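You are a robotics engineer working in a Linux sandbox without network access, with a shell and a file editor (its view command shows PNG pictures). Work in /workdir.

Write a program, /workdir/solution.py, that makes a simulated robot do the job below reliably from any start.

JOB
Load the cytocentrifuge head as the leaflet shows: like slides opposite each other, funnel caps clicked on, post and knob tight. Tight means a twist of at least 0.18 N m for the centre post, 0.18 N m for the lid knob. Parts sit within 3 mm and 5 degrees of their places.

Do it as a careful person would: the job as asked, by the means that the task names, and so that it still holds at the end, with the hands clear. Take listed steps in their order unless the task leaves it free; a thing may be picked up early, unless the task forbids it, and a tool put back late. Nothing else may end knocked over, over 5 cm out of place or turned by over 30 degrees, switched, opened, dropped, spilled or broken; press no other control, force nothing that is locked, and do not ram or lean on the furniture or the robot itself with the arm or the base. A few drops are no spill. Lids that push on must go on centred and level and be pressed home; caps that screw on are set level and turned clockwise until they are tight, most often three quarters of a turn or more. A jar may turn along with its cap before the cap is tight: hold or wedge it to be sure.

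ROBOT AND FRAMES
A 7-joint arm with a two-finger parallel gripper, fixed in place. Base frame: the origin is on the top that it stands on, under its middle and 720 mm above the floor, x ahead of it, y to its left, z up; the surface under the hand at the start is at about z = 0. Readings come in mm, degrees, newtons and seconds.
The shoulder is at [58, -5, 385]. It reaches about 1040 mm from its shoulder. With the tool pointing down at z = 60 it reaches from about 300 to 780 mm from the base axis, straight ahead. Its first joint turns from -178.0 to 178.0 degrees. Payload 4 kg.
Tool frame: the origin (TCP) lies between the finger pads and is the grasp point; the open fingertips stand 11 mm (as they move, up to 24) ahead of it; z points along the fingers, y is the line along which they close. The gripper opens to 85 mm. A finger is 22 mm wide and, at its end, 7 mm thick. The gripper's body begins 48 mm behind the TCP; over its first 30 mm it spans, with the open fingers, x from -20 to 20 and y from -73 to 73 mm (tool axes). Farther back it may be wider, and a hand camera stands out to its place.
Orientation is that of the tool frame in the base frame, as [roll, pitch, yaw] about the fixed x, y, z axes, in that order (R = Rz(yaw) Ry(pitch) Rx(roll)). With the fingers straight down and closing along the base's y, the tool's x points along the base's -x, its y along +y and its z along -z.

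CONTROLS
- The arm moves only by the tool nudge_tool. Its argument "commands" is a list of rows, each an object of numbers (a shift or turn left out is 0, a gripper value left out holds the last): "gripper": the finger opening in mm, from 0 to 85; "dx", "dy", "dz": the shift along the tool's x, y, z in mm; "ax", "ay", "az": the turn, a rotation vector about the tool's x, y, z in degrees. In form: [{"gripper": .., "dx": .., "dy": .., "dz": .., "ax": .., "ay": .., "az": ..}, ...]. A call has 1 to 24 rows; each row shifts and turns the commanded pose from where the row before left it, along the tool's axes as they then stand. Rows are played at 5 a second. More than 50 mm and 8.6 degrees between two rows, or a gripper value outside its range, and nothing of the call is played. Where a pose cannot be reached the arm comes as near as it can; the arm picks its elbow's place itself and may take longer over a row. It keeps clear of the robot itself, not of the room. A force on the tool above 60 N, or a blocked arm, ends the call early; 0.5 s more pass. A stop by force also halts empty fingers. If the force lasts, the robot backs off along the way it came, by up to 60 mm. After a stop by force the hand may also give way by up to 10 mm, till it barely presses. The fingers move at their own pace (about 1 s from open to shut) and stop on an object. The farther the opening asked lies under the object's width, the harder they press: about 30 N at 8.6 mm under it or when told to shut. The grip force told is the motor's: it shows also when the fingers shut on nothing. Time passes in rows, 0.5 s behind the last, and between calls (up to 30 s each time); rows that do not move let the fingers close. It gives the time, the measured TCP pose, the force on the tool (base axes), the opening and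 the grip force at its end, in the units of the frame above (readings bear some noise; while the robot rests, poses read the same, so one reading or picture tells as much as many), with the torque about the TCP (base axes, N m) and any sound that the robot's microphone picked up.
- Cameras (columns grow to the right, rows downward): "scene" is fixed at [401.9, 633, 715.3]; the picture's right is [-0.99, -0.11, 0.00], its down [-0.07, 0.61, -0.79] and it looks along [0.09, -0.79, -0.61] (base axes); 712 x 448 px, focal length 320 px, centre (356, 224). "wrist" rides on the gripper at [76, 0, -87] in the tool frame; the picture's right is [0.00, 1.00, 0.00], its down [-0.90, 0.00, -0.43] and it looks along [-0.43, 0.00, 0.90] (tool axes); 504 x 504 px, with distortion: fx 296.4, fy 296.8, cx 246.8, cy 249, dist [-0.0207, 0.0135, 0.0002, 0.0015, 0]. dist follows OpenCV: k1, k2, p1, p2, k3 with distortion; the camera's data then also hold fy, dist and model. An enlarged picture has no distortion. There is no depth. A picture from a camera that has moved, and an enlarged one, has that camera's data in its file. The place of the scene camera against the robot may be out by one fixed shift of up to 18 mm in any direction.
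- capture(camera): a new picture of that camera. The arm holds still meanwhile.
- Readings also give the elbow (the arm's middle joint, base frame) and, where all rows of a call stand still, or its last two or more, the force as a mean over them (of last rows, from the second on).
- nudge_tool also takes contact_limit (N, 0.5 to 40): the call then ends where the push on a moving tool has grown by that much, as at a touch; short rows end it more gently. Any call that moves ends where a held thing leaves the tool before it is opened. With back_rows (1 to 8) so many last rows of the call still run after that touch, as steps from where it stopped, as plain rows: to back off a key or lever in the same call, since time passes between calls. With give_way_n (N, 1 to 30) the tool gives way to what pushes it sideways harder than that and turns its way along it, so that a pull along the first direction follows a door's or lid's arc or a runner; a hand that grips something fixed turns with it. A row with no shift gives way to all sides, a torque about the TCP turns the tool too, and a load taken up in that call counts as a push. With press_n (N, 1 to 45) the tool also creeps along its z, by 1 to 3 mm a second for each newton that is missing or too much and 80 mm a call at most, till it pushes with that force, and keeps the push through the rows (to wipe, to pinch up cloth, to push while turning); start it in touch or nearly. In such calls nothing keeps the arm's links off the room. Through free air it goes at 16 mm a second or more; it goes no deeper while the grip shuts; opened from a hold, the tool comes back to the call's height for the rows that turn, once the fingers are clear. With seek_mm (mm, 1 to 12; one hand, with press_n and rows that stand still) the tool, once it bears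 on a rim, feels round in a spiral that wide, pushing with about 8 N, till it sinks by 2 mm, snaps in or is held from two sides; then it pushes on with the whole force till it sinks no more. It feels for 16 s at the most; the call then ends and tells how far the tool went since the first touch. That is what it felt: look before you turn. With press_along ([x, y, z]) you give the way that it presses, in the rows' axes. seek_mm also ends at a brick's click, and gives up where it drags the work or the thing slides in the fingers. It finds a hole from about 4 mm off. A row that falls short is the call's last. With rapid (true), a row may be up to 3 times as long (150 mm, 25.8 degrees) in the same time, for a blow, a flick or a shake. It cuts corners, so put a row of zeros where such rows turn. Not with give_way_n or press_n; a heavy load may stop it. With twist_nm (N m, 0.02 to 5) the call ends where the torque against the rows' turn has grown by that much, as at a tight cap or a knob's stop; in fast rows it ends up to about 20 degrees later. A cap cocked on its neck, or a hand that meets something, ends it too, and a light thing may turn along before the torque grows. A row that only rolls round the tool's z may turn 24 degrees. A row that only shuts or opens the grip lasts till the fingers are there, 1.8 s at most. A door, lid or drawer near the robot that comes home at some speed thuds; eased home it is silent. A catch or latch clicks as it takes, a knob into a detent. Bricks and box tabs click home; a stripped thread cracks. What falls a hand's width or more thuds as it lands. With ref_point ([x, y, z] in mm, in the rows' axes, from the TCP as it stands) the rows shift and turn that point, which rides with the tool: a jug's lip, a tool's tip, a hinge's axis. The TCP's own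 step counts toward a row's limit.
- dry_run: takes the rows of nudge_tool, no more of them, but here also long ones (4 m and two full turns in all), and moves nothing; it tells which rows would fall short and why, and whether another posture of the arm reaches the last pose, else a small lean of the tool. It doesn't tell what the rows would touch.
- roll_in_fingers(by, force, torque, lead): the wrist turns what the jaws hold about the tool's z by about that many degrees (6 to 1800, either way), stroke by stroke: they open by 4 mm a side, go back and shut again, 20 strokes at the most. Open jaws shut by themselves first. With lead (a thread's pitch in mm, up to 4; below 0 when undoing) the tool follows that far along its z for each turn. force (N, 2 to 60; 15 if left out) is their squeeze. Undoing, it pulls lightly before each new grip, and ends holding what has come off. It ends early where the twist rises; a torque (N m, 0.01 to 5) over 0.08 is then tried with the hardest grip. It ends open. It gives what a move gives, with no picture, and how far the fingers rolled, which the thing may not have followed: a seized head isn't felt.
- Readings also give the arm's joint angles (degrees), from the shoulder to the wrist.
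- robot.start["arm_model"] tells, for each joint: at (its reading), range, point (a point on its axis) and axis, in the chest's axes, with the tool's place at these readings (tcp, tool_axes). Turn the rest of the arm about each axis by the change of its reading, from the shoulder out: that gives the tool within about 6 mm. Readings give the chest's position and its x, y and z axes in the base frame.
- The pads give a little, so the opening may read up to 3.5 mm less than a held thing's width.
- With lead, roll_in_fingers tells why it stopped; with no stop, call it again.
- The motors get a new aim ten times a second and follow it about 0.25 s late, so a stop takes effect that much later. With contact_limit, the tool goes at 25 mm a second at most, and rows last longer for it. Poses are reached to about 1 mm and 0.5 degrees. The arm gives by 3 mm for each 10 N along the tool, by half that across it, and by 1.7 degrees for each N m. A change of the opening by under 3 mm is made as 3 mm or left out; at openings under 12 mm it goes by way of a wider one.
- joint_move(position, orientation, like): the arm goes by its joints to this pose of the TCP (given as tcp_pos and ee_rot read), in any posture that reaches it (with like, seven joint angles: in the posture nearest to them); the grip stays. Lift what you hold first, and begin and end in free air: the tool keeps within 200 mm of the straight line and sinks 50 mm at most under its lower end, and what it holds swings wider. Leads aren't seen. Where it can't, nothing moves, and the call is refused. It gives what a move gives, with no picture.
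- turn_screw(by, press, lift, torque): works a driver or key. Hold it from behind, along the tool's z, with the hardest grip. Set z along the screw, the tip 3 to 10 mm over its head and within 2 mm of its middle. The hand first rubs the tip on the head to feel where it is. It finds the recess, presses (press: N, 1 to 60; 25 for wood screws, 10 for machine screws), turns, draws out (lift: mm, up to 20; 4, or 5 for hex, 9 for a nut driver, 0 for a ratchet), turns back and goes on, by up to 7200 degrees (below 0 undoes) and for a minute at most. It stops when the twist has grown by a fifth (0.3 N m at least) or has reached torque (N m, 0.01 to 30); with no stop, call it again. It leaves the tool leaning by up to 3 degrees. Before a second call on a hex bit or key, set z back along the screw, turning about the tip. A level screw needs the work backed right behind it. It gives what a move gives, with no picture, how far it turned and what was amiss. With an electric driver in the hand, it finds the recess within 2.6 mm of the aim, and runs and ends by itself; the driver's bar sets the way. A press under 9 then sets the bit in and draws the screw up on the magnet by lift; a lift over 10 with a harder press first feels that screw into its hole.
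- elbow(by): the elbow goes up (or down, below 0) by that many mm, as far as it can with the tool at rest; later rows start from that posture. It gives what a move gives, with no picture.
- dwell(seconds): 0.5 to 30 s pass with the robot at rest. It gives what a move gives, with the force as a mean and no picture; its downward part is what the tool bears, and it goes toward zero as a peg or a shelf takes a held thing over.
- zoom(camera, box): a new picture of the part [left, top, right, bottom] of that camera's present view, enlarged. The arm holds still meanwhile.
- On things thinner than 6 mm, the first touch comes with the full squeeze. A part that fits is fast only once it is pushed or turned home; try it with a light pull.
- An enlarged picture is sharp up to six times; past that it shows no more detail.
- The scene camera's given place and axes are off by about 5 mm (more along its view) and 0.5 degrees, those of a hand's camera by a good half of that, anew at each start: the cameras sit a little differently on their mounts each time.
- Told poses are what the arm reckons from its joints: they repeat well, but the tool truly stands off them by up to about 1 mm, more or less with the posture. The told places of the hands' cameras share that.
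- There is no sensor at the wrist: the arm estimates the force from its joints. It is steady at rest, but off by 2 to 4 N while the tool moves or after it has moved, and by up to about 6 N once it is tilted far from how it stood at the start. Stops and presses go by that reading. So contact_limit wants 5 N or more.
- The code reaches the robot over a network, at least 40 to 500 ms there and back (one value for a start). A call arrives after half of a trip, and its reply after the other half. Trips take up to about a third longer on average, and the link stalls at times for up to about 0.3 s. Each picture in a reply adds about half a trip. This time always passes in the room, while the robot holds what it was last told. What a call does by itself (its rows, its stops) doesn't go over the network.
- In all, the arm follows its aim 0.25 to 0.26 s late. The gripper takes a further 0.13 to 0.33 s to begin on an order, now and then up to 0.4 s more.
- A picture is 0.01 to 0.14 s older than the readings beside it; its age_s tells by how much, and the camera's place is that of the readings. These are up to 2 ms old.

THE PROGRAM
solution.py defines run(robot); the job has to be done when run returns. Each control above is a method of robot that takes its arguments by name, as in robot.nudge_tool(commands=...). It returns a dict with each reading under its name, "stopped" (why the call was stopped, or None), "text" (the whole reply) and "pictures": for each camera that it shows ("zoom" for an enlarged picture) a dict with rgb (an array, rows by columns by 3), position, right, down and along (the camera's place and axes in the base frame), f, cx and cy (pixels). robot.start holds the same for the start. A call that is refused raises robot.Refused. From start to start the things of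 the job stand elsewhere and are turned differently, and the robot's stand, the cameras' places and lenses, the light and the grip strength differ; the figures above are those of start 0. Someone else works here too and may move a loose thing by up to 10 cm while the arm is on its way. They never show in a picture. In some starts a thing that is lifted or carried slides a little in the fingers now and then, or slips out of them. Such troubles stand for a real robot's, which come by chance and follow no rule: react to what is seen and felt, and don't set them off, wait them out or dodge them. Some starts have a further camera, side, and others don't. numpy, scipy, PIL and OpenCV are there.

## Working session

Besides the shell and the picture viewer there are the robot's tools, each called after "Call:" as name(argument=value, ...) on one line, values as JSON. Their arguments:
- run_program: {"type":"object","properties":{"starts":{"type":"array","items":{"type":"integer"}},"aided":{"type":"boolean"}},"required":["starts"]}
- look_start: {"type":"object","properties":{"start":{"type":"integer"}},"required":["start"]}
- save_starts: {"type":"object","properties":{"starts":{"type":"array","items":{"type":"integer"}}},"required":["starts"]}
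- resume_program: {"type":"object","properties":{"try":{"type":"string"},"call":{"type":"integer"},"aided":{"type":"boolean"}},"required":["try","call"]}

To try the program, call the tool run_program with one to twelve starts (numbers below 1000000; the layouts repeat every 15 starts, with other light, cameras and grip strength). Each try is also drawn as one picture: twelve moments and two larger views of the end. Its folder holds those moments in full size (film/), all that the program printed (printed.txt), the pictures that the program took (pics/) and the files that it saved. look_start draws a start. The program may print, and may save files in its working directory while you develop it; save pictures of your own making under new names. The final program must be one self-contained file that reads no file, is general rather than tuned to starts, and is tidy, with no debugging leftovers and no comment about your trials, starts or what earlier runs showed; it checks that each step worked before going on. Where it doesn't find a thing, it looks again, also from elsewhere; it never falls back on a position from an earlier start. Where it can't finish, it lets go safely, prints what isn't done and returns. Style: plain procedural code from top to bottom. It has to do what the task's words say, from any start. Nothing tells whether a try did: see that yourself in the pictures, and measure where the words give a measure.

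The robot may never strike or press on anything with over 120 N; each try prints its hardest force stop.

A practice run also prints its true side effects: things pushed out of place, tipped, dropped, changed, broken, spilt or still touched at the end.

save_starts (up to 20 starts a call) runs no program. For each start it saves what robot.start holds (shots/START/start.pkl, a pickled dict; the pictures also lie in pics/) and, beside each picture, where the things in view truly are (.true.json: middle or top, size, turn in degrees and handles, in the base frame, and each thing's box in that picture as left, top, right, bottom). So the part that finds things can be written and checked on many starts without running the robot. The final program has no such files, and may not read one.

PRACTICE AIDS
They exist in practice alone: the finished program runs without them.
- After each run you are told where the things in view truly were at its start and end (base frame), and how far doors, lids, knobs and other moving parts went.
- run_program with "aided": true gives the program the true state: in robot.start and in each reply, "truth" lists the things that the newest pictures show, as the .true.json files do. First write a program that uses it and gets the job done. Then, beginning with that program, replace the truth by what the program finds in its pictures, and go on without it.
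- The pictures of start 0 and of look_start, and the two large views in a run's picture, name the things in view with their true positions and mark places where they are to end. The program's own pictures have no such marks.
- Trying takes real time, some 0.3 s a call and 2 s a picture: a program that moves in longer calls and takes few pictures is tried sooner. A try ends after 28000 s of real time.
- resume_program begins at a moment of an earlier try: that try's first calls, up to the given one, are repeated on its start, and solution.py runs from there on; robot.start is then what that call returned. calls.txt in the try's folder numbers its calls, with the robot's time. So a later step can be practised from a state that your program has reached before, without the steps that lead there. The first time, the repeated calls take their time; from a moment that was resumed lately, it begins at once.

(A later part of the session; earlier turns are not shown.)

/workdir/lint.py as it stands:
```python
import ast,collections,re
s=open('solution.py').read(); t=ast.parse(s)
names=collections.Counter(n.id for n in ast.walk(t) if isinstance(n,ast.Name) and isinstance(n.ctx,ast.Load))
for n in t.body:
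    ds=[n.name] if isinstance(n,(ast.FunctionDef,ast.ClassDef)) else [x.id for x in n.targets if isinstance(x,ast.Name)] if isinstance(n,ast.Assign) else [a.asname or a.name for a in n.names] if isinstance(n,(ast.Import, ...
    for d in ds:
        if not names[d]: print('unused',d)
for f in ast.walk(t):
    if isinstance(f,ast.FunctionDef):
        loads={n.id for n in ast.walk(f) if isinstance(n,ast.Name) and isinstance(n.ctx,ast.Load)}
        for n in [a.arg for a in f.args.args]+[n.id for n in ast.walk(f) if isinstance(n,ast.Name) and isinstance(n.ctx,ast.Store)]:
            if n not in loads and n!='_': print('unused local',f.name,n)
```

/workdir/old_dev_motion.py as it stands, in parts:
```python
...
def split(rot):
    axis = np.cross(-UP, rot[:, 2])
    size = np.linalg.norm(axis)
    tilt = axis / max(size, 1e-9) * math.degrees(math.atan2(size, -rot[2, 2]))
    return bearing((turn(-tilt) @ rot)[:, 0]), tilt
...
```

View /workdir/v/endm.png

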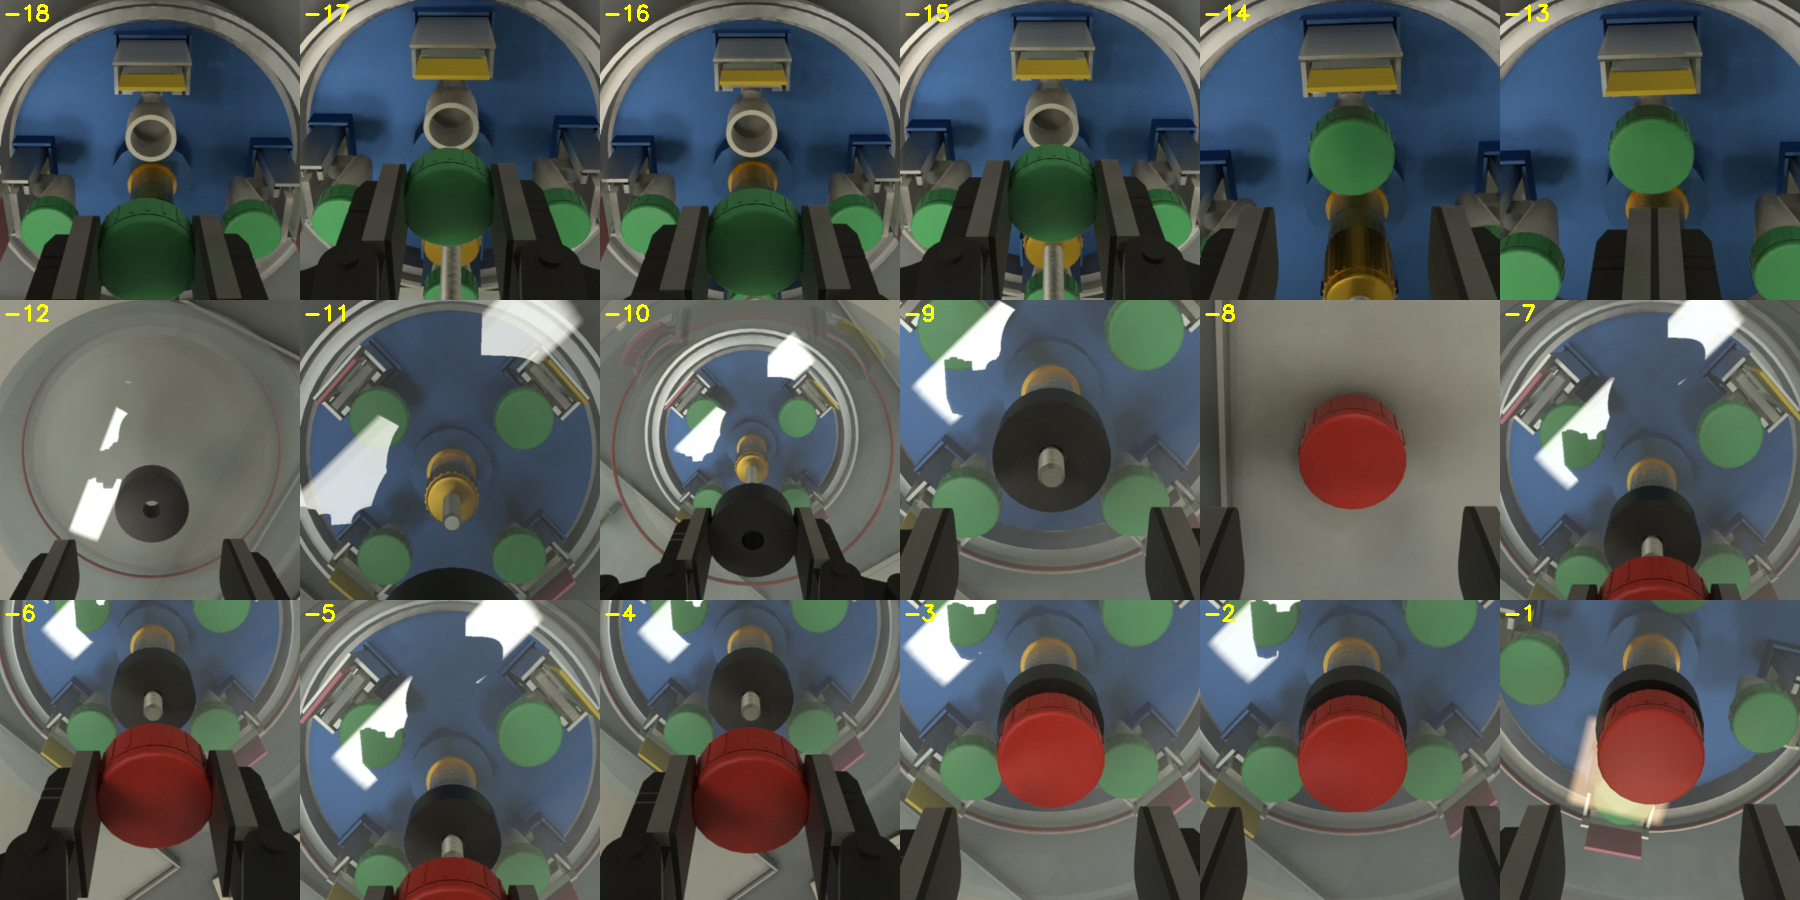

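View /workdir/runs/048_start99/film.png

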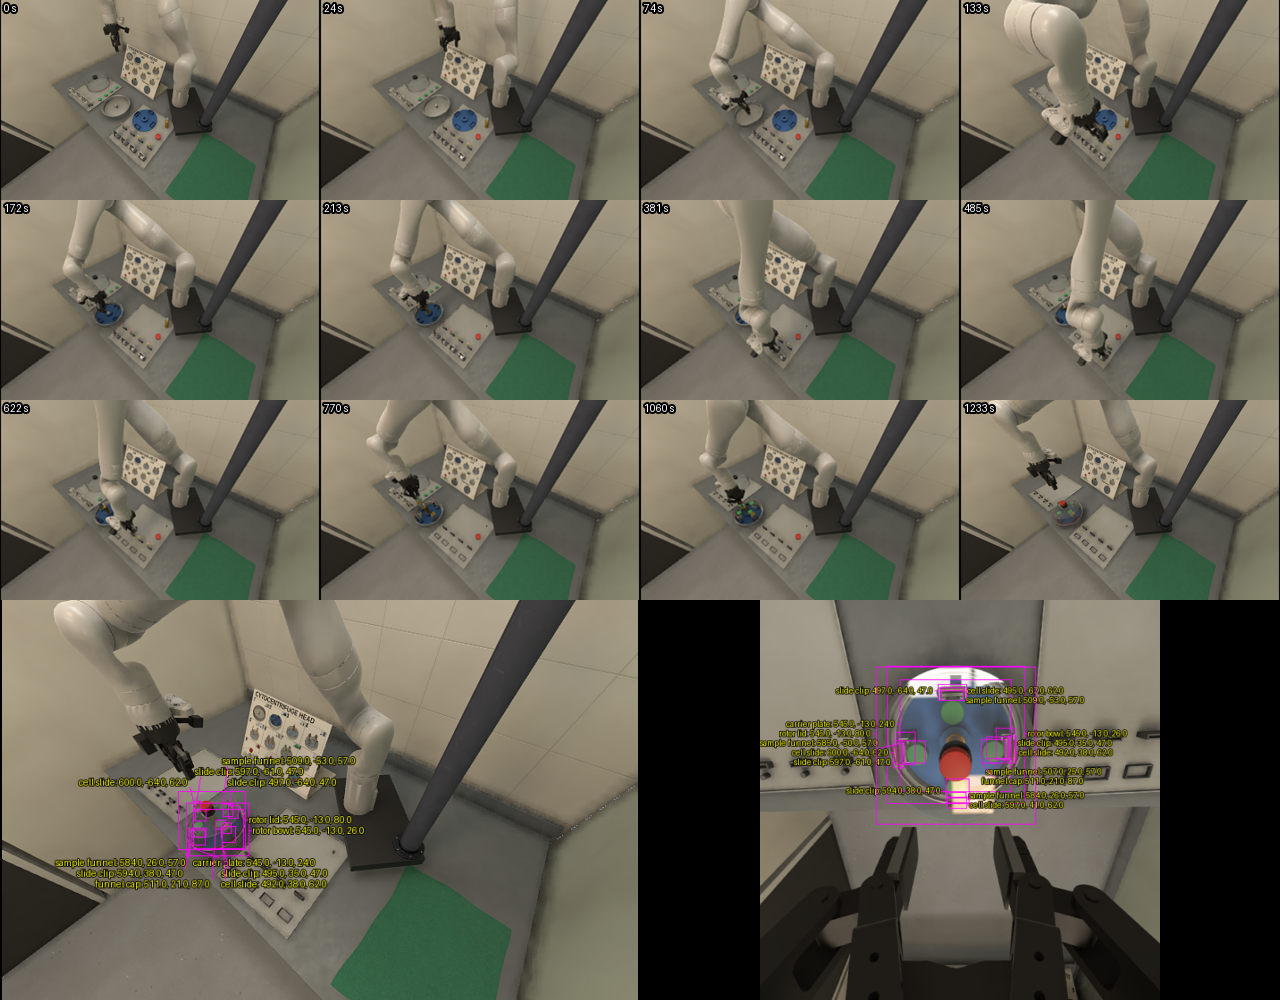

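Call:
run_program(starts=[100,101,102,103,104,115,116,117,118,119,124,133])

```text
start 100: the program ran to its end; ended at 1152 s after 465 calls; force stops 0; side effects: none; picture: runs/049_start100/film.png
truly, at the start (base frame, mm): rotor bowl middle [518.0, -55.0, 26.0], turned 133.0 degrees; carrier plate middle [318.0, 100.0, 16.0], turned 132.0 degrees; slide clip middle [499.0, 184.0, 33.0], turned 132.0 degrees; cell slide middle [453.0, 142.0, 42.0], turned 132.0 degrees; sample funnel middle [914.0, -230.0, 37.0], turned 136.0 degrees; slide clip middle [452.0, 235.0, 33.0], turned 132.0 degrees; cell slide middle [359.0, 245.0, 42.0], turned 132.0 degrees; sample funnel middle [864.0, -182.0, 37.0], turned 136.0 degrees; slide clip middle [405.0, 287.0, 33.0], turned 132.0 degrees; cell slide middle [406.0, 194.0, 42.0], turned 132.0 degrees; sample funnel middle [814.0, -133.0, 37.0], turned 136.0 degrees; slide clip middle [357.0, 339.0, 33.0], turned 132.0 degrees; cell slide middle [312.0, 297.0, 42.0], turned 132.0 degrees; sample funnel middle [764.0, -84.0, 37.0], turned 136.0 degrees; rotor lid middle [739.0, -317.0, 52.0], turned 136.0 degrees; funnel cap middle [698.0, -138.0, 10.0], turned 136.0 degrees
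truly, at the end (base frame, mm): rotor bowl middle [518.0, -55.0, 26.0], turned 133.0 degrees; carrier plate middle [518.0, -55.0, 24.0], turned 133.0 degrees; slide clip middle [471.0, -3.0, 47.0], turned 43.0 degrees; cell slide middle [568.0, -110.0, 62.0], turned -137.0 degrees; sample funnel middle [482.0, -15.0, 57.0], turned 43.0 degrees; slide clip middle [467.0, -103.0, 47.0], turned 132.0 degrees; cell slide middle [463.0, -105.0, 62.0], turned 132.0 degrees; sample funnel middle [479.0, -93.0, 57.0], turned 132.0 degrees; slide clip middle [566.0, -107.0, 47.0], turned -137.0 degrees; cell slide middle [469.0, 0.0, 62.0], turned 43.0 degrees; sample funnel middle [559.0, -19.0, 57.0], turned -47.0 degrees; slide clip middle [570.0, -8.0, 47.0], turned -47.0 degrees; cell slide middle [574.0, -6.0, 62.0], turned -47.0 degrees; sample funnel middle [555.0, -96.0, 57.0], turned -137.0 degrees; rotor lid middle [518.0, -55.0, 80.0], turned 154.0 degrees; funnel cap middle [486.0, -19.0, 87.0], turned 97.0 degrees
the head is loaded

start 101: the program ran to its end; ended at 1142 s after 488 calls; force stops 0; side effects: none; picture: runs/049_start101/film.png
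truly, at the start (base frame, mm): rotor bowl middle [559.0, -7.0, 26.0], turned 135.0 degrees; carrier plate middle [361.0, 118.0, 16.0], turned 138.0 degrees; slide clip middle [533.0, 219.0, 33.0], turned 138.0 degrees; cell slide middle [492.0, 173.0, 42.0], turned 138.0 degrees; sample funnel middle [958.0, -182.0, 37.0], turned 142.0 degrees; slide clip middle [481.0, 266.0, 33.0], turned 138.0 degrees; cell slide middle [387.0, 267.0, 42.0], turned 138.0 degrees; sample funnel middle [902.0, -140.0, 37.0], turned 142.0 degrees; slide clip middle [429.0, 313.0, 33.0], turned 138.0 degrees; cell slide middle [439.0, 220.0, 42.0], turned 138.0 degrees; sample funnel middle [847.0, -97.0, 37.0], turned 142.0 degrees; slide clip middle [377.0, 360.0, 33.0], turned 138.0 degrees; cell slide middle [335.0, 313.0, 42.0], turned 138.0 degrees; sample funnel middle [791.0, -54.0, 37.0], turned 142.0 degrees; rotor lid middle [794.0, -289.0, 52.0], turned 142.0 degrees; funnel cap middle [732.0, -115.0, 10.0], turned 142.0 degrees
truly, at the end (base frame, mm): rotor bowl middle [559.0, -7.0, 26.0], turned 135.0 degrees; carrier plate middle [559.0, -7.0, 24.0], turned 135.0 degrees; slide clip middle [510.0, 43.0, 47.0], turned 45.0 degrees; cell slide middle [507.0, -59.0, 62.0], turned 135.0 degrees; sample funnel middle [521.0, -45.0, 57.0], turned 135.0 degrees; slide clip middle [510.0, -57.0, 47.0], turned 135.0 degrees; cell slide middle [612.0, -59.0, 62.0], turned -135.0 degrees; sample funnel middle [521.0, 32.0, 57.0], turned 45.0 degrees; slide clip middle [609.0, 42.0, 47.0], turned -45.0 degrees; cell slide middle [612.0, 45.0, 62.0], turned -45.0 degrees; sample funnel middle [598.0, 31.0, 57.0], turned -45.0 degrees; slide clip middle [609.0, -56.0,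 47.0], turned -135.0 degrees; cell slide middle [507.0, 46.0, 62.0], turned 45.0 degrees; sample funnel middle [598.0, -45.0, 57.0], turned -135.0 degrees; rotor lid middle [559.0, -7.0, 80.0], turned 167.0 degrees; funnel cap middle [525.0, 28.0, 87.0], turned 103.0 degrees
the head is loaded

start 102: the program ran to its end; ended at 1158 s after 469 calls; force stops 0; side effects: none; picture: runs/049_start102/film.png
truly, at the start (base frame, mm): rotor bowl middle [523.0, -42.0, 26.0], turned 135.0 degrees; carrier plate middle [303.0, 92.0, 16.0], turned 129.0 degrees; slide clip middle [488.0, 164.0, 33.0], turned 129.0 degrees; cell slide middle [440.0, 125.0, 42.0], turned 129.0 degrees; sample funnel middle [899.0, -249.0, 37.0], turned 129.0 degrees; slide clip middle [445.0, 219.0, 33.0], turned 129.0 degrees; cell slide middle [353.0, 234.0, 42.0], turned 129.0 degrees; sample funnel middle [855.0, -194.0, 37.0], turned 129.0 degrees; slide clip middle [401.0, 273.0, 33.0], turned 129.0 degrees; cell slide middle [396.0, 180.0, 42.0], turned 129.0 degrees; sample funnel middle [811.0, -140.0, 37.0], turned 129.0 degrees; slide clip middle [357.0, 328.0, 33.0], turned 129.0 degrees; cell slide middle [309.0, 289.0, 42.0], turned 129.0 degrees; sample funnel middle [767.0, -85.0, 37.0], turned 129.0 degrees; rotor lid middle [715.0, -314.0, 52.0], turned 129.0 degrees; funnel cap middle [695.0, -131.0, 10.0], turned 129.0 degrees
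truly, at the end (base frame, mm): rotor bowl middle [599.0, -19.0, 26.0], turned 134.0 degrees; carrier plate middle [600.0, -19.0, 24.0], turned 134.0 degrees; slide clip middle [551.0, 32.0, 47.0], turned 44.0 degrees; cell slide middle [651.0, -72.0, 62.0], turned -136.0 degrees; sample funnel middle [563.0, 21.0, 57.0], turned 44.0 degrees; slide clip middle [651.0, 30.0, 47.0], turned -46.0 degrees; cell slide middle [547.0, -71.0, 62.0], turned 133.0 degrees; sample funnel middle [640.0, 18.0, 57.0], turned -46.0 degrees; slide clip middle [649.0, -69.0, 47.0], turned -136.0 degrees; cell slide middle [549.0, 34.0, 62.0], turned 44.0 degrees; sample funnel middle [638.0, -58.0, 57.0], turned -136.0 degrees; slide clip middle [549.0, -68.0, 47.0], turned 133.0 degrees; cell slide middle [654.0, 32.0, 62.0], turned -46.0 degrees; sample funnel middle [561.0, -57.0, 57.0], turned 133.0 degrees; rotor lid middle [600.0, -19.0, 80.0], turned 158.0 degrees; funnel cap middle [567.0, 17.0, 87.0], turned 92.0 degrees
the head is loaded

start 103: the program ran to its end; ended at 1043 s after 457 calls; force stops 0; side effects: none; picture: runs/049_start103/film.png
truly, at the start (base frame, mm): rotor bowl middle [528.0, -30.0, 26.0], turned 138.0 degrees; carrier plate middle [303.0, 83.0, 16.0], turned 134.0 degrees; slide clip middle [482.0, 171.0, 33.0], turned 134.0 degrees; cell slide middle [437.0, 128.0, 42.0], turned 134.0 degrees; sample funnel middle [904.0, -245.0, 37.0], turned 131.0 degrees; slide clip middle [433.0, 222.0, 33.0], turned 134.0 degrees; cell slide middle [340.0, 230.0, 42.0], turned 134.0 degrees; sample funnel middle [859.0, -192.0, 37.0], turned 131.0 degrees; slide clip middle [385.0, 272.0, 33.0], turned 134.0 degrees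; cell slide middle [388.0, 179.0, 42.0], turned 134.0 degrees; sample funnel middle [813.0, -139.0, 37.0], turned 131.0 degrees; slide clip middle [336.0, 323.0, 33.0], turned 134.0 degrees; cell slide middle [292.0, 280.0, 42.0], turned 134.0 degrees; sample funnel middle [768.0, -86.0, 37.0], turned 131.0 degrees; rotor lid middle [722.0, -315.0, 52.0], turned 131.0 degrees; funnel cap middle [697.0, -133.0, 10.0], turned 131.0 degrees
truly, at the end (base frame, mm): rotor bowl middle [462.0, -103.0, 26.0], turned 134.0 degrees; carrier plate middle [462.0, -102.0, 24.0], turned 134.0 degrees; slide clip middle [413.0, -52.0, 47.0], turned 44.0 degrees; cell slide middle [409.0, -154.0, 62.0], turned 134.0 degrees; sample funnel middle [424.0, -64.0, 57.0], turned 44.0 degrees; slide clip middle [412.0, -151.0, 47.0], turned 134.0 degrees; cell slide middle [411.0, -50.0, 62.0], turned 44.0 degrees; sample funnel middle [502.0, -65.0, 57.0], turned -46.0 degrees; slide clip middle [512.0, -153.0, 47.0], turned -136.0 degrees; cell slide middle [516.0, -51.0, 62.0], turned -45.0 degrees; sample funnel middle [500.0, -141.0, 57.0], turned -136.0 degrees; slide clip middle [513.0, -53.0, 47.0], turned -46.0 degrees; cell slide middle [515.0, -155.0, 62.0], turned -136.0 degrees; sample funnel middle [423.0, -140.0, 57.0], turned 134.0 degrees; rotor lid middle [463.0, -103.0, 80.0], turned 145.0 degrees; funnel cap middle [428.0, -68.0, 87.0], turned 91.0 degrees
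the head is loaded

start 104: the program ran to its end; ended at 1062 s after 439 calls; force stops 0; side effects: none; picture: runs/049_start104/film.png
truly, at the start (base frame, mm): rotor bowl middle [523.0, -51.0, 26.0], turned 132.0 degrees; carrier plate middle [316.0, 92.0, 16.0], turned 133.0 degrees; slide clip middle [496.0, 177.0, 33.0], turned 133.0 degrees; cell slide middle [450.0, 135.0, 42.0], turned 133.0 degrees; sample funnel middle [905.0, -230.0, 37.0], turned 134.0 degrees; slide clip middle [448.0, 228.0, 33.0], turned 133.0 degrees; cell slide middle [355.0, 238.0, 42.0], turned 133.0 degrees; sample funnel middle [857.0, -179.0, 37.0], turned 134.0 degrees; slide clip middle [401.0, 280.0, 33.0], turned 133.0 degrees; cell slide middle [403.0, 186.0, 42.0], turned 133.0 degrees; sample funnel middle [809.0, -129.0, 37.0], turned 134.0 degrees; slide clip middle [353.0, 331.0, 33.0], turned 133.0 degrees; cell slide middle [308.0, 289.0, 42.0], turned 133.0 degrees; sample funnel middle [761.0, -78.0, 37.0], turned 134.0 degrees; rotor lid middle [727.0, -310.0, 52.0], turned 134.0 degrees; funnel cap middle [693.0, -129.0, 10.0], turned 134.0 degrees
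truly, at the end (base frame, mm): rotor bowl middle [523.0, -51.0, 26.0], turned 132.0 degrees; carrier plate middle [523.0, -50.0, 24.0], turned 132.0 degrees; slide clip middle [476.0, 2.0, 47.0], turned 42.0 degrees; cell slide middle [573.0, -105.0, 62.0], turned -138.0 degrees; sample funnel middle [488.0, -9.0, 57.0], turned 42.0 degrees; slide clip middle [471.0, -97.0, 47.0], turned 132.0 degrees; cell slide middle [468.0, -100.0, 62.0], turned 132.0 degrees; sample funnel middle [565.0, -14.0, 57.0], turned -48.0 degrees; slide clip middle [571.0, -102.0, 47.0], turned -138.0 degrees; cell slide middle [474.0, 5.0, 62.0], turned 42.0 degrees; sample funnel middle [560.0, -90.0, 57.0], turned -138.0 degrees; slide clip middle [576.0, -3.0, 47.0], turned -48.0 degrees; cell slide middle [578.0, -1.0, 62.0], turned -48.0 degrees; sample funnel middle [483.0, -87.0, 57.0], turned 132.0 degrees; rotor lid middle [524.0, -51.0, 80.0], turned 151.0 degrees; funnel cap middle [491.0, -14.0, 87.0], turned 91.0 degrees
the head is loaded

start 115: the program ran to its end; ended at 1115 s after 488 calls; force stops 0; side effects: none; picture: runs/049_start115/film.png
truly, at the start (base frame, mm): rotor bowl middle [518.0, -56.0, 26.0], turned 133.0 degrees; carrier plate middle [318.0, 100.0, 16.0], turned 132.0 degrees; slide clip middle [499.0, 183.0, 33.0], turned 132.0 degrees; cell slide middle [453.0, 142.0, 42.0], turned 132.0 degrees; sample funnel middle [914.0, -231.0, 37.0], turned 136.0 degrees; slide clip middle [452.0, 235.0, 33.0], turned 132.0 degrees; cell slide middle [359.0, 245.0, 42.0], turned 132.0 degrees; sample funnel middle [864.0, -182.0, 37.0], turned 136.0 degrees; slide clip middle [405.0, 287.0, 33.0], turned 132.0 degrees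; cell slide middle [406.0, 193.0, 42.0], turned 132.0 degrees; sample funnel middle [814.0, -133.0, 37.0], turned 136.0 degrees; slide clip middle [357.0, 339.0, 33.0], turned 132.0 degrees; cell slide middle [312.0, 297.0, 42.0], turned 132.0 degrees; sample funnel middle [764.0, -84.0, 37.0], turned 136.0 degrees; rotor lid middle [739.0, -317.0, 52.0], turned 136.0 degrees; funnel cap middle [698.0, -138.0, 10.0], turned 136.0 degrees
truly, at the end (base frame, mm): rotor bowl middle [518.0, -56.0, 26.0], turned 133.0 degrees; carrier plate middle [518.0, -56.0, 24.0], turned 132.0 degrees; slide clip middle [471.0, -3.0, 47.0], turned 42.0 degrees; cell slide middle [463.0, -106.0, 62.0], turned 132.0 degrees; sample funnel middle [482.0, -15.0, 57.0], turned 42.0 degrees; slide clip middle [466.0, -103.0, 47.0], turned 132.0 degrees; cell slide middle [468.0, 0.0, 62.0], turned 42.0 degrees; sample funnel middle [478.0, -93.0, 57.0], turned 132.0 degrees; slide clip middle [566.0, -107.0, 47.0], turned -138.0 degrees; cell slide middle [574.0, -5.0, 62.0], turned -48.0 degrees; sample funnel middle [559.0, -19.0, 57.0], turned -48.0 degrees; slide clip middle [570.0, -8.0, 47.0], turned -48.0 degrees; cell slide middle [569.0, -110.0, 62.0], turned -138.0 degrees; sample funnel middle [555.0, -95.0, 57.0], turned -138.0 degrees; rotor lid middle [518.0, -56.0, 80.0], turned 154.0 degrees; funnel cap middle [486.0, -19.0, 87.0], turned 94.0 degrees
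the head is loaded

start 116: the program ran to its end; ended at 1619 s after 588 calls; force stops 0; side effects: none; picture: runs/049_start116/film.png
truly, at the start (base frame, mm): rotor bowl middle [559.0, -7.0, 26.0], turned 135.0 degrees; carrier plate middle [361.0, 118.0, 16.0], turned 138.0 degrees; slide clip middle [533.0, 219.0, 33.0], turned 138.0 degrees; cell slide middle [492.0, 173.0, 42.0], turned 138.0 degrees; sample funnel middle [958.0, -183.0, 37.0], turned 142.0 degrees; slide clip middle [481.0, 266.0, 33.0], turned 138.0 degrees; cell slide middle [387.0, 267.0, 42.0], turned 138.0 degrees; sample funnel middle [902.0, -140.0, 37.0], turned 142.0 degrees; slide clip middle [429.0, 313.0, 33.0], turned 138.0 degrees; cell slide middle [439.0, 220.0, 42.0], turned 138.0 degrees; sample funnel middle [847.0, -97.0, 37.0], turned 142.0 degrees; slide clip middle [377.0, 360.0, 33.0], turned 138.0 degrees; cell slide middle [335.0, 313.0, 42.0], turned 138.0 degrees; sample funnel middle [791.0, -55.0, 37.0], turned 142.0 degrees; rotor lid middle [794.0, -289.0, 52.0], turned 142.0 degrees; funnel cap middle [732.0, -115.0, 10.0], turned 142.0 degrees
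truly, at the end (base frame, mm): rotor bowl middle [559.0, -7.0, 26.0], turned 135.0 degrees; carrier plate middle [559.0, -7.0, 24.0], turned 135.0 degrees; slide clip middle [510.0, 43.0, 47.0], turned 45.0 degrees; cell slide middle [506.0, -60.0, 62.0], turned 134.0 degrees; sample funnel middle [521.0, -46.0, 57.0], turned 134.0 degrees; slide clip middle [510.0, -57.0, 47.0], turned 134.0 degrees; cell slide middle [612.0, -60.0, 62.0], turned -135.0 degrees; sample funnel middle [521.0, 32.0, 57.0], turned 45.0 degrees; slide clip middle [609.0, 42.0, 47.0], turned -45.0 degrees; cell slide middle [613.0, 45.0, 62.0], turned -45.0 degrees; sample funnel middle [598.0, 31.0, 57.0], turned -45.0 degrees; slide clip middle [609.0, -57.0, 47.0], turned -135.0 degrees; cell slide middle [507.0, 46.0, 62.0], turned 45.0 degrees; sample funnel middle [598.0, -45.0, 57.0], turned -135.0 degrees; rotor lid middle [559.0, -7.0, 80.0], turned 164.0 degrees; funnel cap middle [525.0, 28.0, 87.0], turned 105.0 degrees
the post has slipped out of the fingers
the post has slipped out of the fingers
the arm did not get to [303. 151.  95.]: fell short
the arm did not get to [303. 151.  95.]: fell short
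the head is loaded

start 117: the program ran to its end; ended at 1154 s after 462 calls; force stops 0; side effects: none; picture: runs/049_start117/film.png
truly, at the start (base frame, mm): rotor bowl middle [523.0, -42.0, 26.0], turned 135.0 degrees; carrier plate middle [303.0, 92.0, 16.0], turned 129.0 degrees; slide clip middle [488.0, 164.0, 33.0], turned 129.0 degrees; cell slide middle [440.0, 125.0, 42.0], turned 129.0 degrees; sample funnel middle [899.0, -249.0, 37.0], turned 129.0 degrees; slide clip middle [445.0, 219.0, 33.0], turned 129.0 degrees; cell slide middle [353.0, 234.0, 42.0], turned 129.0 degrees; sample funnel middle [855.0, -194.0, 37.0], turned 129.0 degrees; slide clip middle [401.0, 273.0, 33.0], turned 129.0 degrees; cell slide middle [396.0, 180.0, 42.0], turned 129.0 degrees; sample funnel middle [811.0, -140.0, 37.0], turned 129.0 degrees; slide clip middle [357.0, 328.0, 33.0], turned 129.0 degrees; cell slide middle [309.0, 289.0, 42.0], turned 129.0 degrees; sample funnel middle [767.0, -86.0, 37.0], turned 129.0 degrees; rotor lid middle [715.0, -314.0, 52.0], turned 129.0 degrees; funnel cap middle [695.0, -131.0, 10.0], turned 129.0 degrees
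truly, at the end (base frame, mm): rotor bowl middle [523.0, -42.0, 26.0], turned 135.0 degrees; carrier plate middle [524.0, -42.0, 24.0], turned 135.0 degrees; slide clip middle [474.0, 8.0, 47.0], turned 45.0 degrees; cell slide middle [472.0, -95.0, 62.0], turned 135.0 degrees; sample funnel middle [486.0, -3.0, 57.0], turned 45.0 degrees; slide clip middle [474.0, -92.0, 47.0], turned 135.0 degrees; cell slide middle [471.0, 11.0, 62.0], turned 45.0 degrees; sample funnel middle [563.0, -4.0, 57.0], turned -45.0 degrees; slide clip middle [574.0, -92.0, 47.0], turned -135.0 degrees; cell slide middle [577.0, 10.0, 62.0], turned -45.0 degrees; sample funnel middle [562.0, -81.0, 57.0], turned -135.0 degrees; slide clip middle [574.0, 7.0, 47.0], turned -45.0 degrees; cell slide middle [577.0, -95.0, 62.0], turned -135.0 degrees; sample funnel middle [486.0, -81.0, 57.0], turned 135.0 degrees; rotor lid middle [524.0, -43.0, 80.0], turned 160.0 degrees; funnel cap middle [490.0, -7.0, 87.0], turned 93.0 degrees
the head is loaded

start 118: the program ran to its end; ended at 1194 s after 506 calls; force stops 0; side effects: none; picture: runs/049_start118/film.png
truly, at the start (base frame, mm): rotor bowl middle [528.0, -30.0, 26.0], turned 138.0 degrees; carrier plate middle [303.0, 83.0, 16.0], turned 134.0 degrees; slide clip middle [482.0, 171.0, 33.0], turned 134.0 degrees; cell slide middle [437.0, 128.0, 42.0], turned 134.0 degrees; sample funnel middle [904.0, -245.0, 37.0], turned 131.0 degrees; slide clip middle [433.0, 222.0, 33.0], turned 134.0 degrees; cell slide middle [340.0, 230.0, 42.0], turned 134.0 degrees; sample funnel middle [859.0, -192.0, 37.0], turned 131.0 degrees; slide clip middle [385.0, 272.0, 33.0], turned 134.0 degrees; cell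 slide middle [388.0, 179.0, 42.0], turned 134.0 degrees; sample funnel middle [813.0, -139.0, 37.0], turned 131.0 degrees; slide clip middle [336.0, 323.0, 33.0], turned 134.0 degrees; cell slide middle [292.0, 280.0, 42.0], turned 134.0 degrees; sample funnel middle [768.0, -86.0, 37.0], turned 131.0 degrees; rotor lid middle [722.0, -315.0, 52.0], turned 131.0 degrees; funnel cap middle [697.0, -133.0, 10.0], turned 131.0 degrees
truly, at the end (base frame, mm): rotor bowl middle [528.0, -30.0, 26.0], turned 138.0 degrees; carrier plate middle [528.0, -30.0, 24.0], turned 138.0 degrees; slide clip middle [476.0, 17.0, 47.0], turned 49.0 degrees; cell slide middle [480.0, -85.0, 62.0], turned 138.0 degrees; sample funnel middle [488.0, 7.0, 57.0], turned 49.0 degrees; slide clip middle [482.0, -82.0, 47.0], turned 138.0 degrees; cell slide middle [473.0, 19.0, 62.0], turned 49.0 degrees; sample funnel middle [565.0, 10.0, 57.0], turned -41.0 degrees; slide clip middle [581.0, -77.0, 47.0], turned -132.0 degrees; cell slide middle [579.0, 25.0, 62.0], turned -41.0 degrees; sample funnel middle [569.0, -66.0, 57.0], turned -132.0 degrees; slide clip middle [575.0, 22.0, 47.0], turned -41.0 degrees; cell slide middle [584.0, -80.0, 62.0], turned -132.0 degrees; sample funnel middle [493.0, -71.0, 57.0], turned 138.0 degrees; rotor lid middle [529.0, -30.0, 80.0], turned 157.0 degrees; funnel cap middle [493.0, 4.0, 87.0], turned 98.0 degrees
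the clip has slipped out of the fingers
the head is loaded

start 119: the program ran to its end; ended at 1673 s after 580 calls; force stops 0; side effects: none; picture: runs/049_start119/film.png
truly, at the start (base frame, mm): rotor bowl middle [523.0, -51.0, 26.0], turned 132.0 degrees; carrier plate middle [316.0, 92.0, 16.0], turned 133.0 degrees; slide clip middle [496.0, 177.0, 33.0], turned 133.0 degrees; cell slide middle [450.0, 135.0, 42.0], turned 133.0 degrees; sample funnel middle [905.0, -230.0, 37.0], turned 134.0 degrees; slide clip middle [448.0, 228.0, 33.0], turned 133.0 degrees; cell slide middle [355.0, 238.0, 42.0], turned 133.0 degrees; sample funnel middle [857.0, -179.0, 37.0], turned 134.0 degrees; slide clip middle [401.0, 280.0, 33.0], turned 133.0 degrees; cell slide middle [403.0, 186.0, 42.0], turned 133.0 degrees; sample funnel middle [809.0, -128.0, 37.0], turned 134.0 degrees; slide clip middle [353.0, 331.0, 33.0], turned 133.0 degrees; cell slide middle [308.0, 289.0, 42.0], turned 133.0 degrees; sample funnel middle [761.0, -78.0, 37.0], turned 134.0 degrees; rotor lid middle [727.0, -310.0, 52.0], turned 134.0 degrees; funnel cap middle [693.0, -129.0, 10.0], turned 134.0 degrees
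truly, at the end (base frame, mm): rotor bowl middle [524.0, -51.0, 26.0], turned 132.0 degrees; carrier plate middle [524.0, -51.0, 24.0], turned 132.0 degrees; slide clip middle [478.0, 2.0, 47.0], turned 42.0 degrees; cell slide middle [469.0, -100.0, 62.0], turned 132.0 degrees; sample funnel middle [488.0, -9.0, 57.0], turned 42.0 degrees; slide clip middle [471.0, -97.0, 47.0], turned 132.0 degrees; cell slide middle [475.0, 6.0, 62.0], turned 42.0 degrees; sample funnel middle [565.0, -15.0, 57.0], turned -48.0 degrees; slide clip middle [571.0, -103.0, 47.0], turned -138.0 degrees; cell slide middle [580.0, -2.0, 62.0], turned -48.0 degrees; sample funnel middle [561.0, -91.0, 57.0], turned -138.0 degrees; slide clip middle [577.0, -4.0, 47.0], turned -48.0 degrees; cell slide middle [574.0, -106.0, 62.0], turned -138.0 degrees; sample funnel middle [483.0, -87.0, 57.0], turned 132.0 degrees; rotor lid middle [524.0, -51.0, 80.0], turned 154.0 degrees; funnel cap middle [492.0, -14.0, 87.0], turned 94.0 degrees
the plate has slipped out of the fingers
the funnel has slipped out of the fingers
the fingers did not close on the funnel
the lid is not where it was
the head is loaded

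start 124: the program ran to its end; ended at 1021 s after 442 calls; force stops 0; side effects: none; picture: runs/049_start124/film.png
truly, at the start (base frame, mm): rotor bowl middle [450.0, -27.0, 26.0], turned 40.0 degrees; carrier plate middle [580.0, 177.0, 16.0], turned 45.0 degrees; slide clip middle [672.0, 0.0, 33.0], turned 45.0 degrees; cell slide middle [628.0, 44.0, 42.0], turned 45.0 degrees; sample funnel middle [288.0, -411.0, 37.0], turned 44.0 degrees; slide clip middle [721.0, 49.0, 33.0], turned 45.0 degrees; cell slide middle [727.0, 143.0, 42.0], turned 45.0 degrees; sample funnel middle [338.0, -362.0, 37.0], turned 44.0 degrees; slide clip middle [771.0, 99.0, 33.0], turned 45.0 degrees; cell slide middle [677.0, 93.0, 42.0], turned 45.0 degrees; sample funnel middle [388.0, -313.0, 37.0], turned 44.0 degrees; slide clip middle [820.0, 148.0, 33.0], turned 45.0 degrees; cell slide middle [776.0, 192.0, 42.0], turned 45.0 degrees; sample funnel middle [438.0, -264.0, 37.0], turned 44.0 degrees; rotor lid middle [205.0, -234.0, 52.0], turned 44.0 degrees; funnel cap middle [386.0, -197.0, 10.0], turned 44.0 degrees
truly, at the end (base frame, mm): rotor bowl middle [450.0, -27.0, 26.0], turned 40.0 degrees; carrier plate middle [450.0, -27.0, 24.0], turned 40.0 degrees; slide clip middle [505.0, 18.0, 47.0], turned -50.0 degrees; cell slide middle [403.0, 31.0, 62.0], turned 40.0 degrees; sample funnel middle [486.0, -68.0, 57.0], turned -140.0 degrees; slide clip middle [496.0, -81.0, 47.0], turned -140.0 degrees; cell slide middle [393.0, -74.0, 62.0], turned 130.0 degrees; sample funnel middle [408.0, -62.0, 57.0], turned 130.0 degrees; slide clip middle [406.0, 27.0, 47.0], turned 40.0 degrees; cell slide middle [499.0, -84.0,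 62.0], turned -140.0 degrees; sample funnel middle [416.0, 15.0, 57.0], turned 40.0 degrees; slide clip middle [396.0, -72.0, 47.0], turned 130.0 degrees; cell slide middle [507.0, 20.0, 62.0], turned -50.0 degrees; sample funnel middle [493.0, 7.0, 57.0], turned -50.0 degrees; rotor lid middle [451.0, -27.0, 80.0], turned 100.0 degrees; funnel cap middle [413.0, -58.0, 87.0], turned 118.0 degrees
the head is loaded

start 133: the program ran to its end; ended at 1021 s after 450 calls; force stops 0; side effects: none; picture: runs/049_start133/film.png
truly, at the start (base frame, mm): rotor bowl middle [528.0, -30.0, 26.0], turned 138.0 degrees; carrier plate middle [303.0, 83.0, 16.0], turned 134.0 degrees; slide clip middle [482.0, 171.0, 33.0], turned 134.0 degrees; cell slide middle [437.0, 128.0, 42.0], turned 134.0 degrees; sample funnel middle [904.0, -245.0, 37.0], turned 131.0 degrees; slide clip middle [433.0, 222.0, 33.0], turned 134.0 degrees; cell slide middle [340.0, 230.0, 42.0], turned 134.0 degrees; sample funnel middle [859.0, -192.0, 37.0], turned 131.0 degrees; slide clip middle [385.0, 272.0, 33.0], turned 134.0 degrees; cell slide middle [388.0, 179.0, 42.0], turned 134.0 degrees; sample funnel middle [813.0, -139.0, 37.0], turned 131.0 degrees; slide clip middle [336.0, 323.0, 33.0], turned 134.0 degrees; cell slide middle [292.0, 280.0, 42.0], turned 134.0 degrees; sample funnel middle [768.0, -86.0, 37.0], turned 131.0 degrees; rotor lid middle [722.0, -315.0, 52.0], turned 131.0 degrees; funnel cap middle [697.0, -133.0, 10.0], turned 131.0 degrees
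truly, at the end (base frame, mm): rotor bowl middle [528.0, -30.0, 26.0], turned 138.0 degrees; carrier plate middle [529.0, -30.0, 24.0], turned 138.0 degrees; slide clip middle [477.0, 17.0, 47.0], turned 48.0 degrees; cell slide middle [480.0, -86.0, 62.0], turned 138.0 degrees; sample funnel middle [489.0, 7.0, 57.0], turned 48.0 degrees; slide clip middle [482.0, -82.0, 47.0], turned 138.0 degrees; cell slide middle [473.0, 20.0, 62.0], turned 48.0 degrees; sample funnel middle [566.0, 10.0, 57.0], turned -42.0 degrees; slide clip middle [576.0, 22.0, 47.0], turned -42.0 degrees; cell slide middle [579.0, 25.0, 62.0], turned -42.0 degrees; sample funnel middle [569.0, -66.0, 57.0], turned -132.0 degrees; slide clip middle [581.0, -77.0, 47.0], turned -132.0 degrees; cell slide middle [584.0, -80.0, 62.0], turned -132.0 degrees; sample funnel middle [493.0, -71.0, 57.0], turned 138.0 degrees; rotor lid middle [528.0, -31.0, 80.0], turned 157.0 degrees; funnel cap middle [493.0, 3.0, 87.0], turned 104.0 degrees
the head is loaded
```

```bash
cd /workdir && cmp solution.py solution_048.py && cmp solution.py runs/049_start133/solution.py && echo same; python3 lint.py; grep -nE "open\(|pickle|truth|imwrite|import " solution.py; ls -d runs/049_*; for d in runs/049_*; do echo $d $(ls $d/pics | wc -l) $(grep roll_in $d/calls.txt | awk '{print $1":"$2}'); done
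cat > endm3.py <<'E'
import glob,cv2,numpy as np
def blue(f):
    h=cv2.cvtColor(cv2.imread(f),cv2.COLOR_BGR2HSV)
    g=((h[...,0]>50)&(h[...,0]<85)&(h[...,1]>50)).astype(np.uint8)
    n,_,st,_=cv2.connectedComponentsWithStats(cv2.morphologyEx(g,cv2.MORPH_OPEN,np.ones((7,7))))
    return min(4,int((st[1:,4]>900).sum()))+((h[...,0]>100)&(h[...,0]<125)&(h[...,1]>50)).mean()
runs=sorted(glob.glob('runs/049_*'))
for part in (0,1):
    cols=[]
    for r in runs[6*part:6*part+6]:
        fs=sorted(glob.glob(r+'/pics/*_zoom.png')); col=[]
        for f in (max(fs[-13:-7],key=blue),fs[-4],fs[-1]):
            im=cv2.resize(cv2.imread(f),(330,330)); cv2.putText(im,r.split('start')[1],(3,20),0,0.7,(0,255,255),2); col.append(im)
        cols.append(np.vstack(col))
    cv2.imwrite(f'v/fin{part}.png',np.hstack(cols))
E
python3 endm3.py; ls -la v/fin*.png
```

```text
same
unused run
8:import functools
9:import itertools
10:import math
11:from types import SimpleNamespace
13:import cv2
14:import numpy as np
15:from scipy.ndimage import gaussian_filter1d
16:from scipy.optimize import least_squares
17:from scipy.spatial import ConvexHull
18:from scipy.spatial.transform import Rotation
runs/049_start100
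runs/049_start101
runs/049_start102
runs/049_start103
runs/049_start104
runs/049_start115
runs/049_start116
runs/049_start117
runs/049_start118
runs/049_start119
runs/049_start124
runs/049_start133
runs/049_start100 250 90:270.5 91:298.1 460:1118.6 461:1147.0
runs/049_start101 270 102:285.5 103:313.4 483:1106.3 484:1136.8
runs/049_start102 258 105:293.9 106:348.2 464:1124.8 465:1152.7
runs/049_start103 250 90:254.8 91:281.8 452:1009.7 453:1037.9
runs/049_start104 242 87:256.6 88:283.7 434:1027.5 435:1056.5
runs/049_start115 258 89:258.2 90:285.0 483:1081.1 484:1109.8
runs/049_start116 318 210:699.3 211:727.0 583:1575.6 584:1612.7
runs/049_start117 254 90:274.5 91:302.6 457:1120.4 458:1148.7
runs/049_start118 304 120:303.2 121:330.2 501:1160.9 502:1188.5
runs/049_start119 332 114:391.3 115:419.3 575:1638.2 576:1666.8
runs/049_start124 252 99:268.2 100:296.7 437:985.3 438:1016.6
runs/049_start133 244 87:243.5 88:272.0 445:988.7 446:1016.8
-rw-r--r-- 1 agent agent 2805502 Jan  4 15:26 v/fin0.png
-rw-r--r-- 1 agent agent 2793512 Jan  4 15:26 v/fin1.png
```

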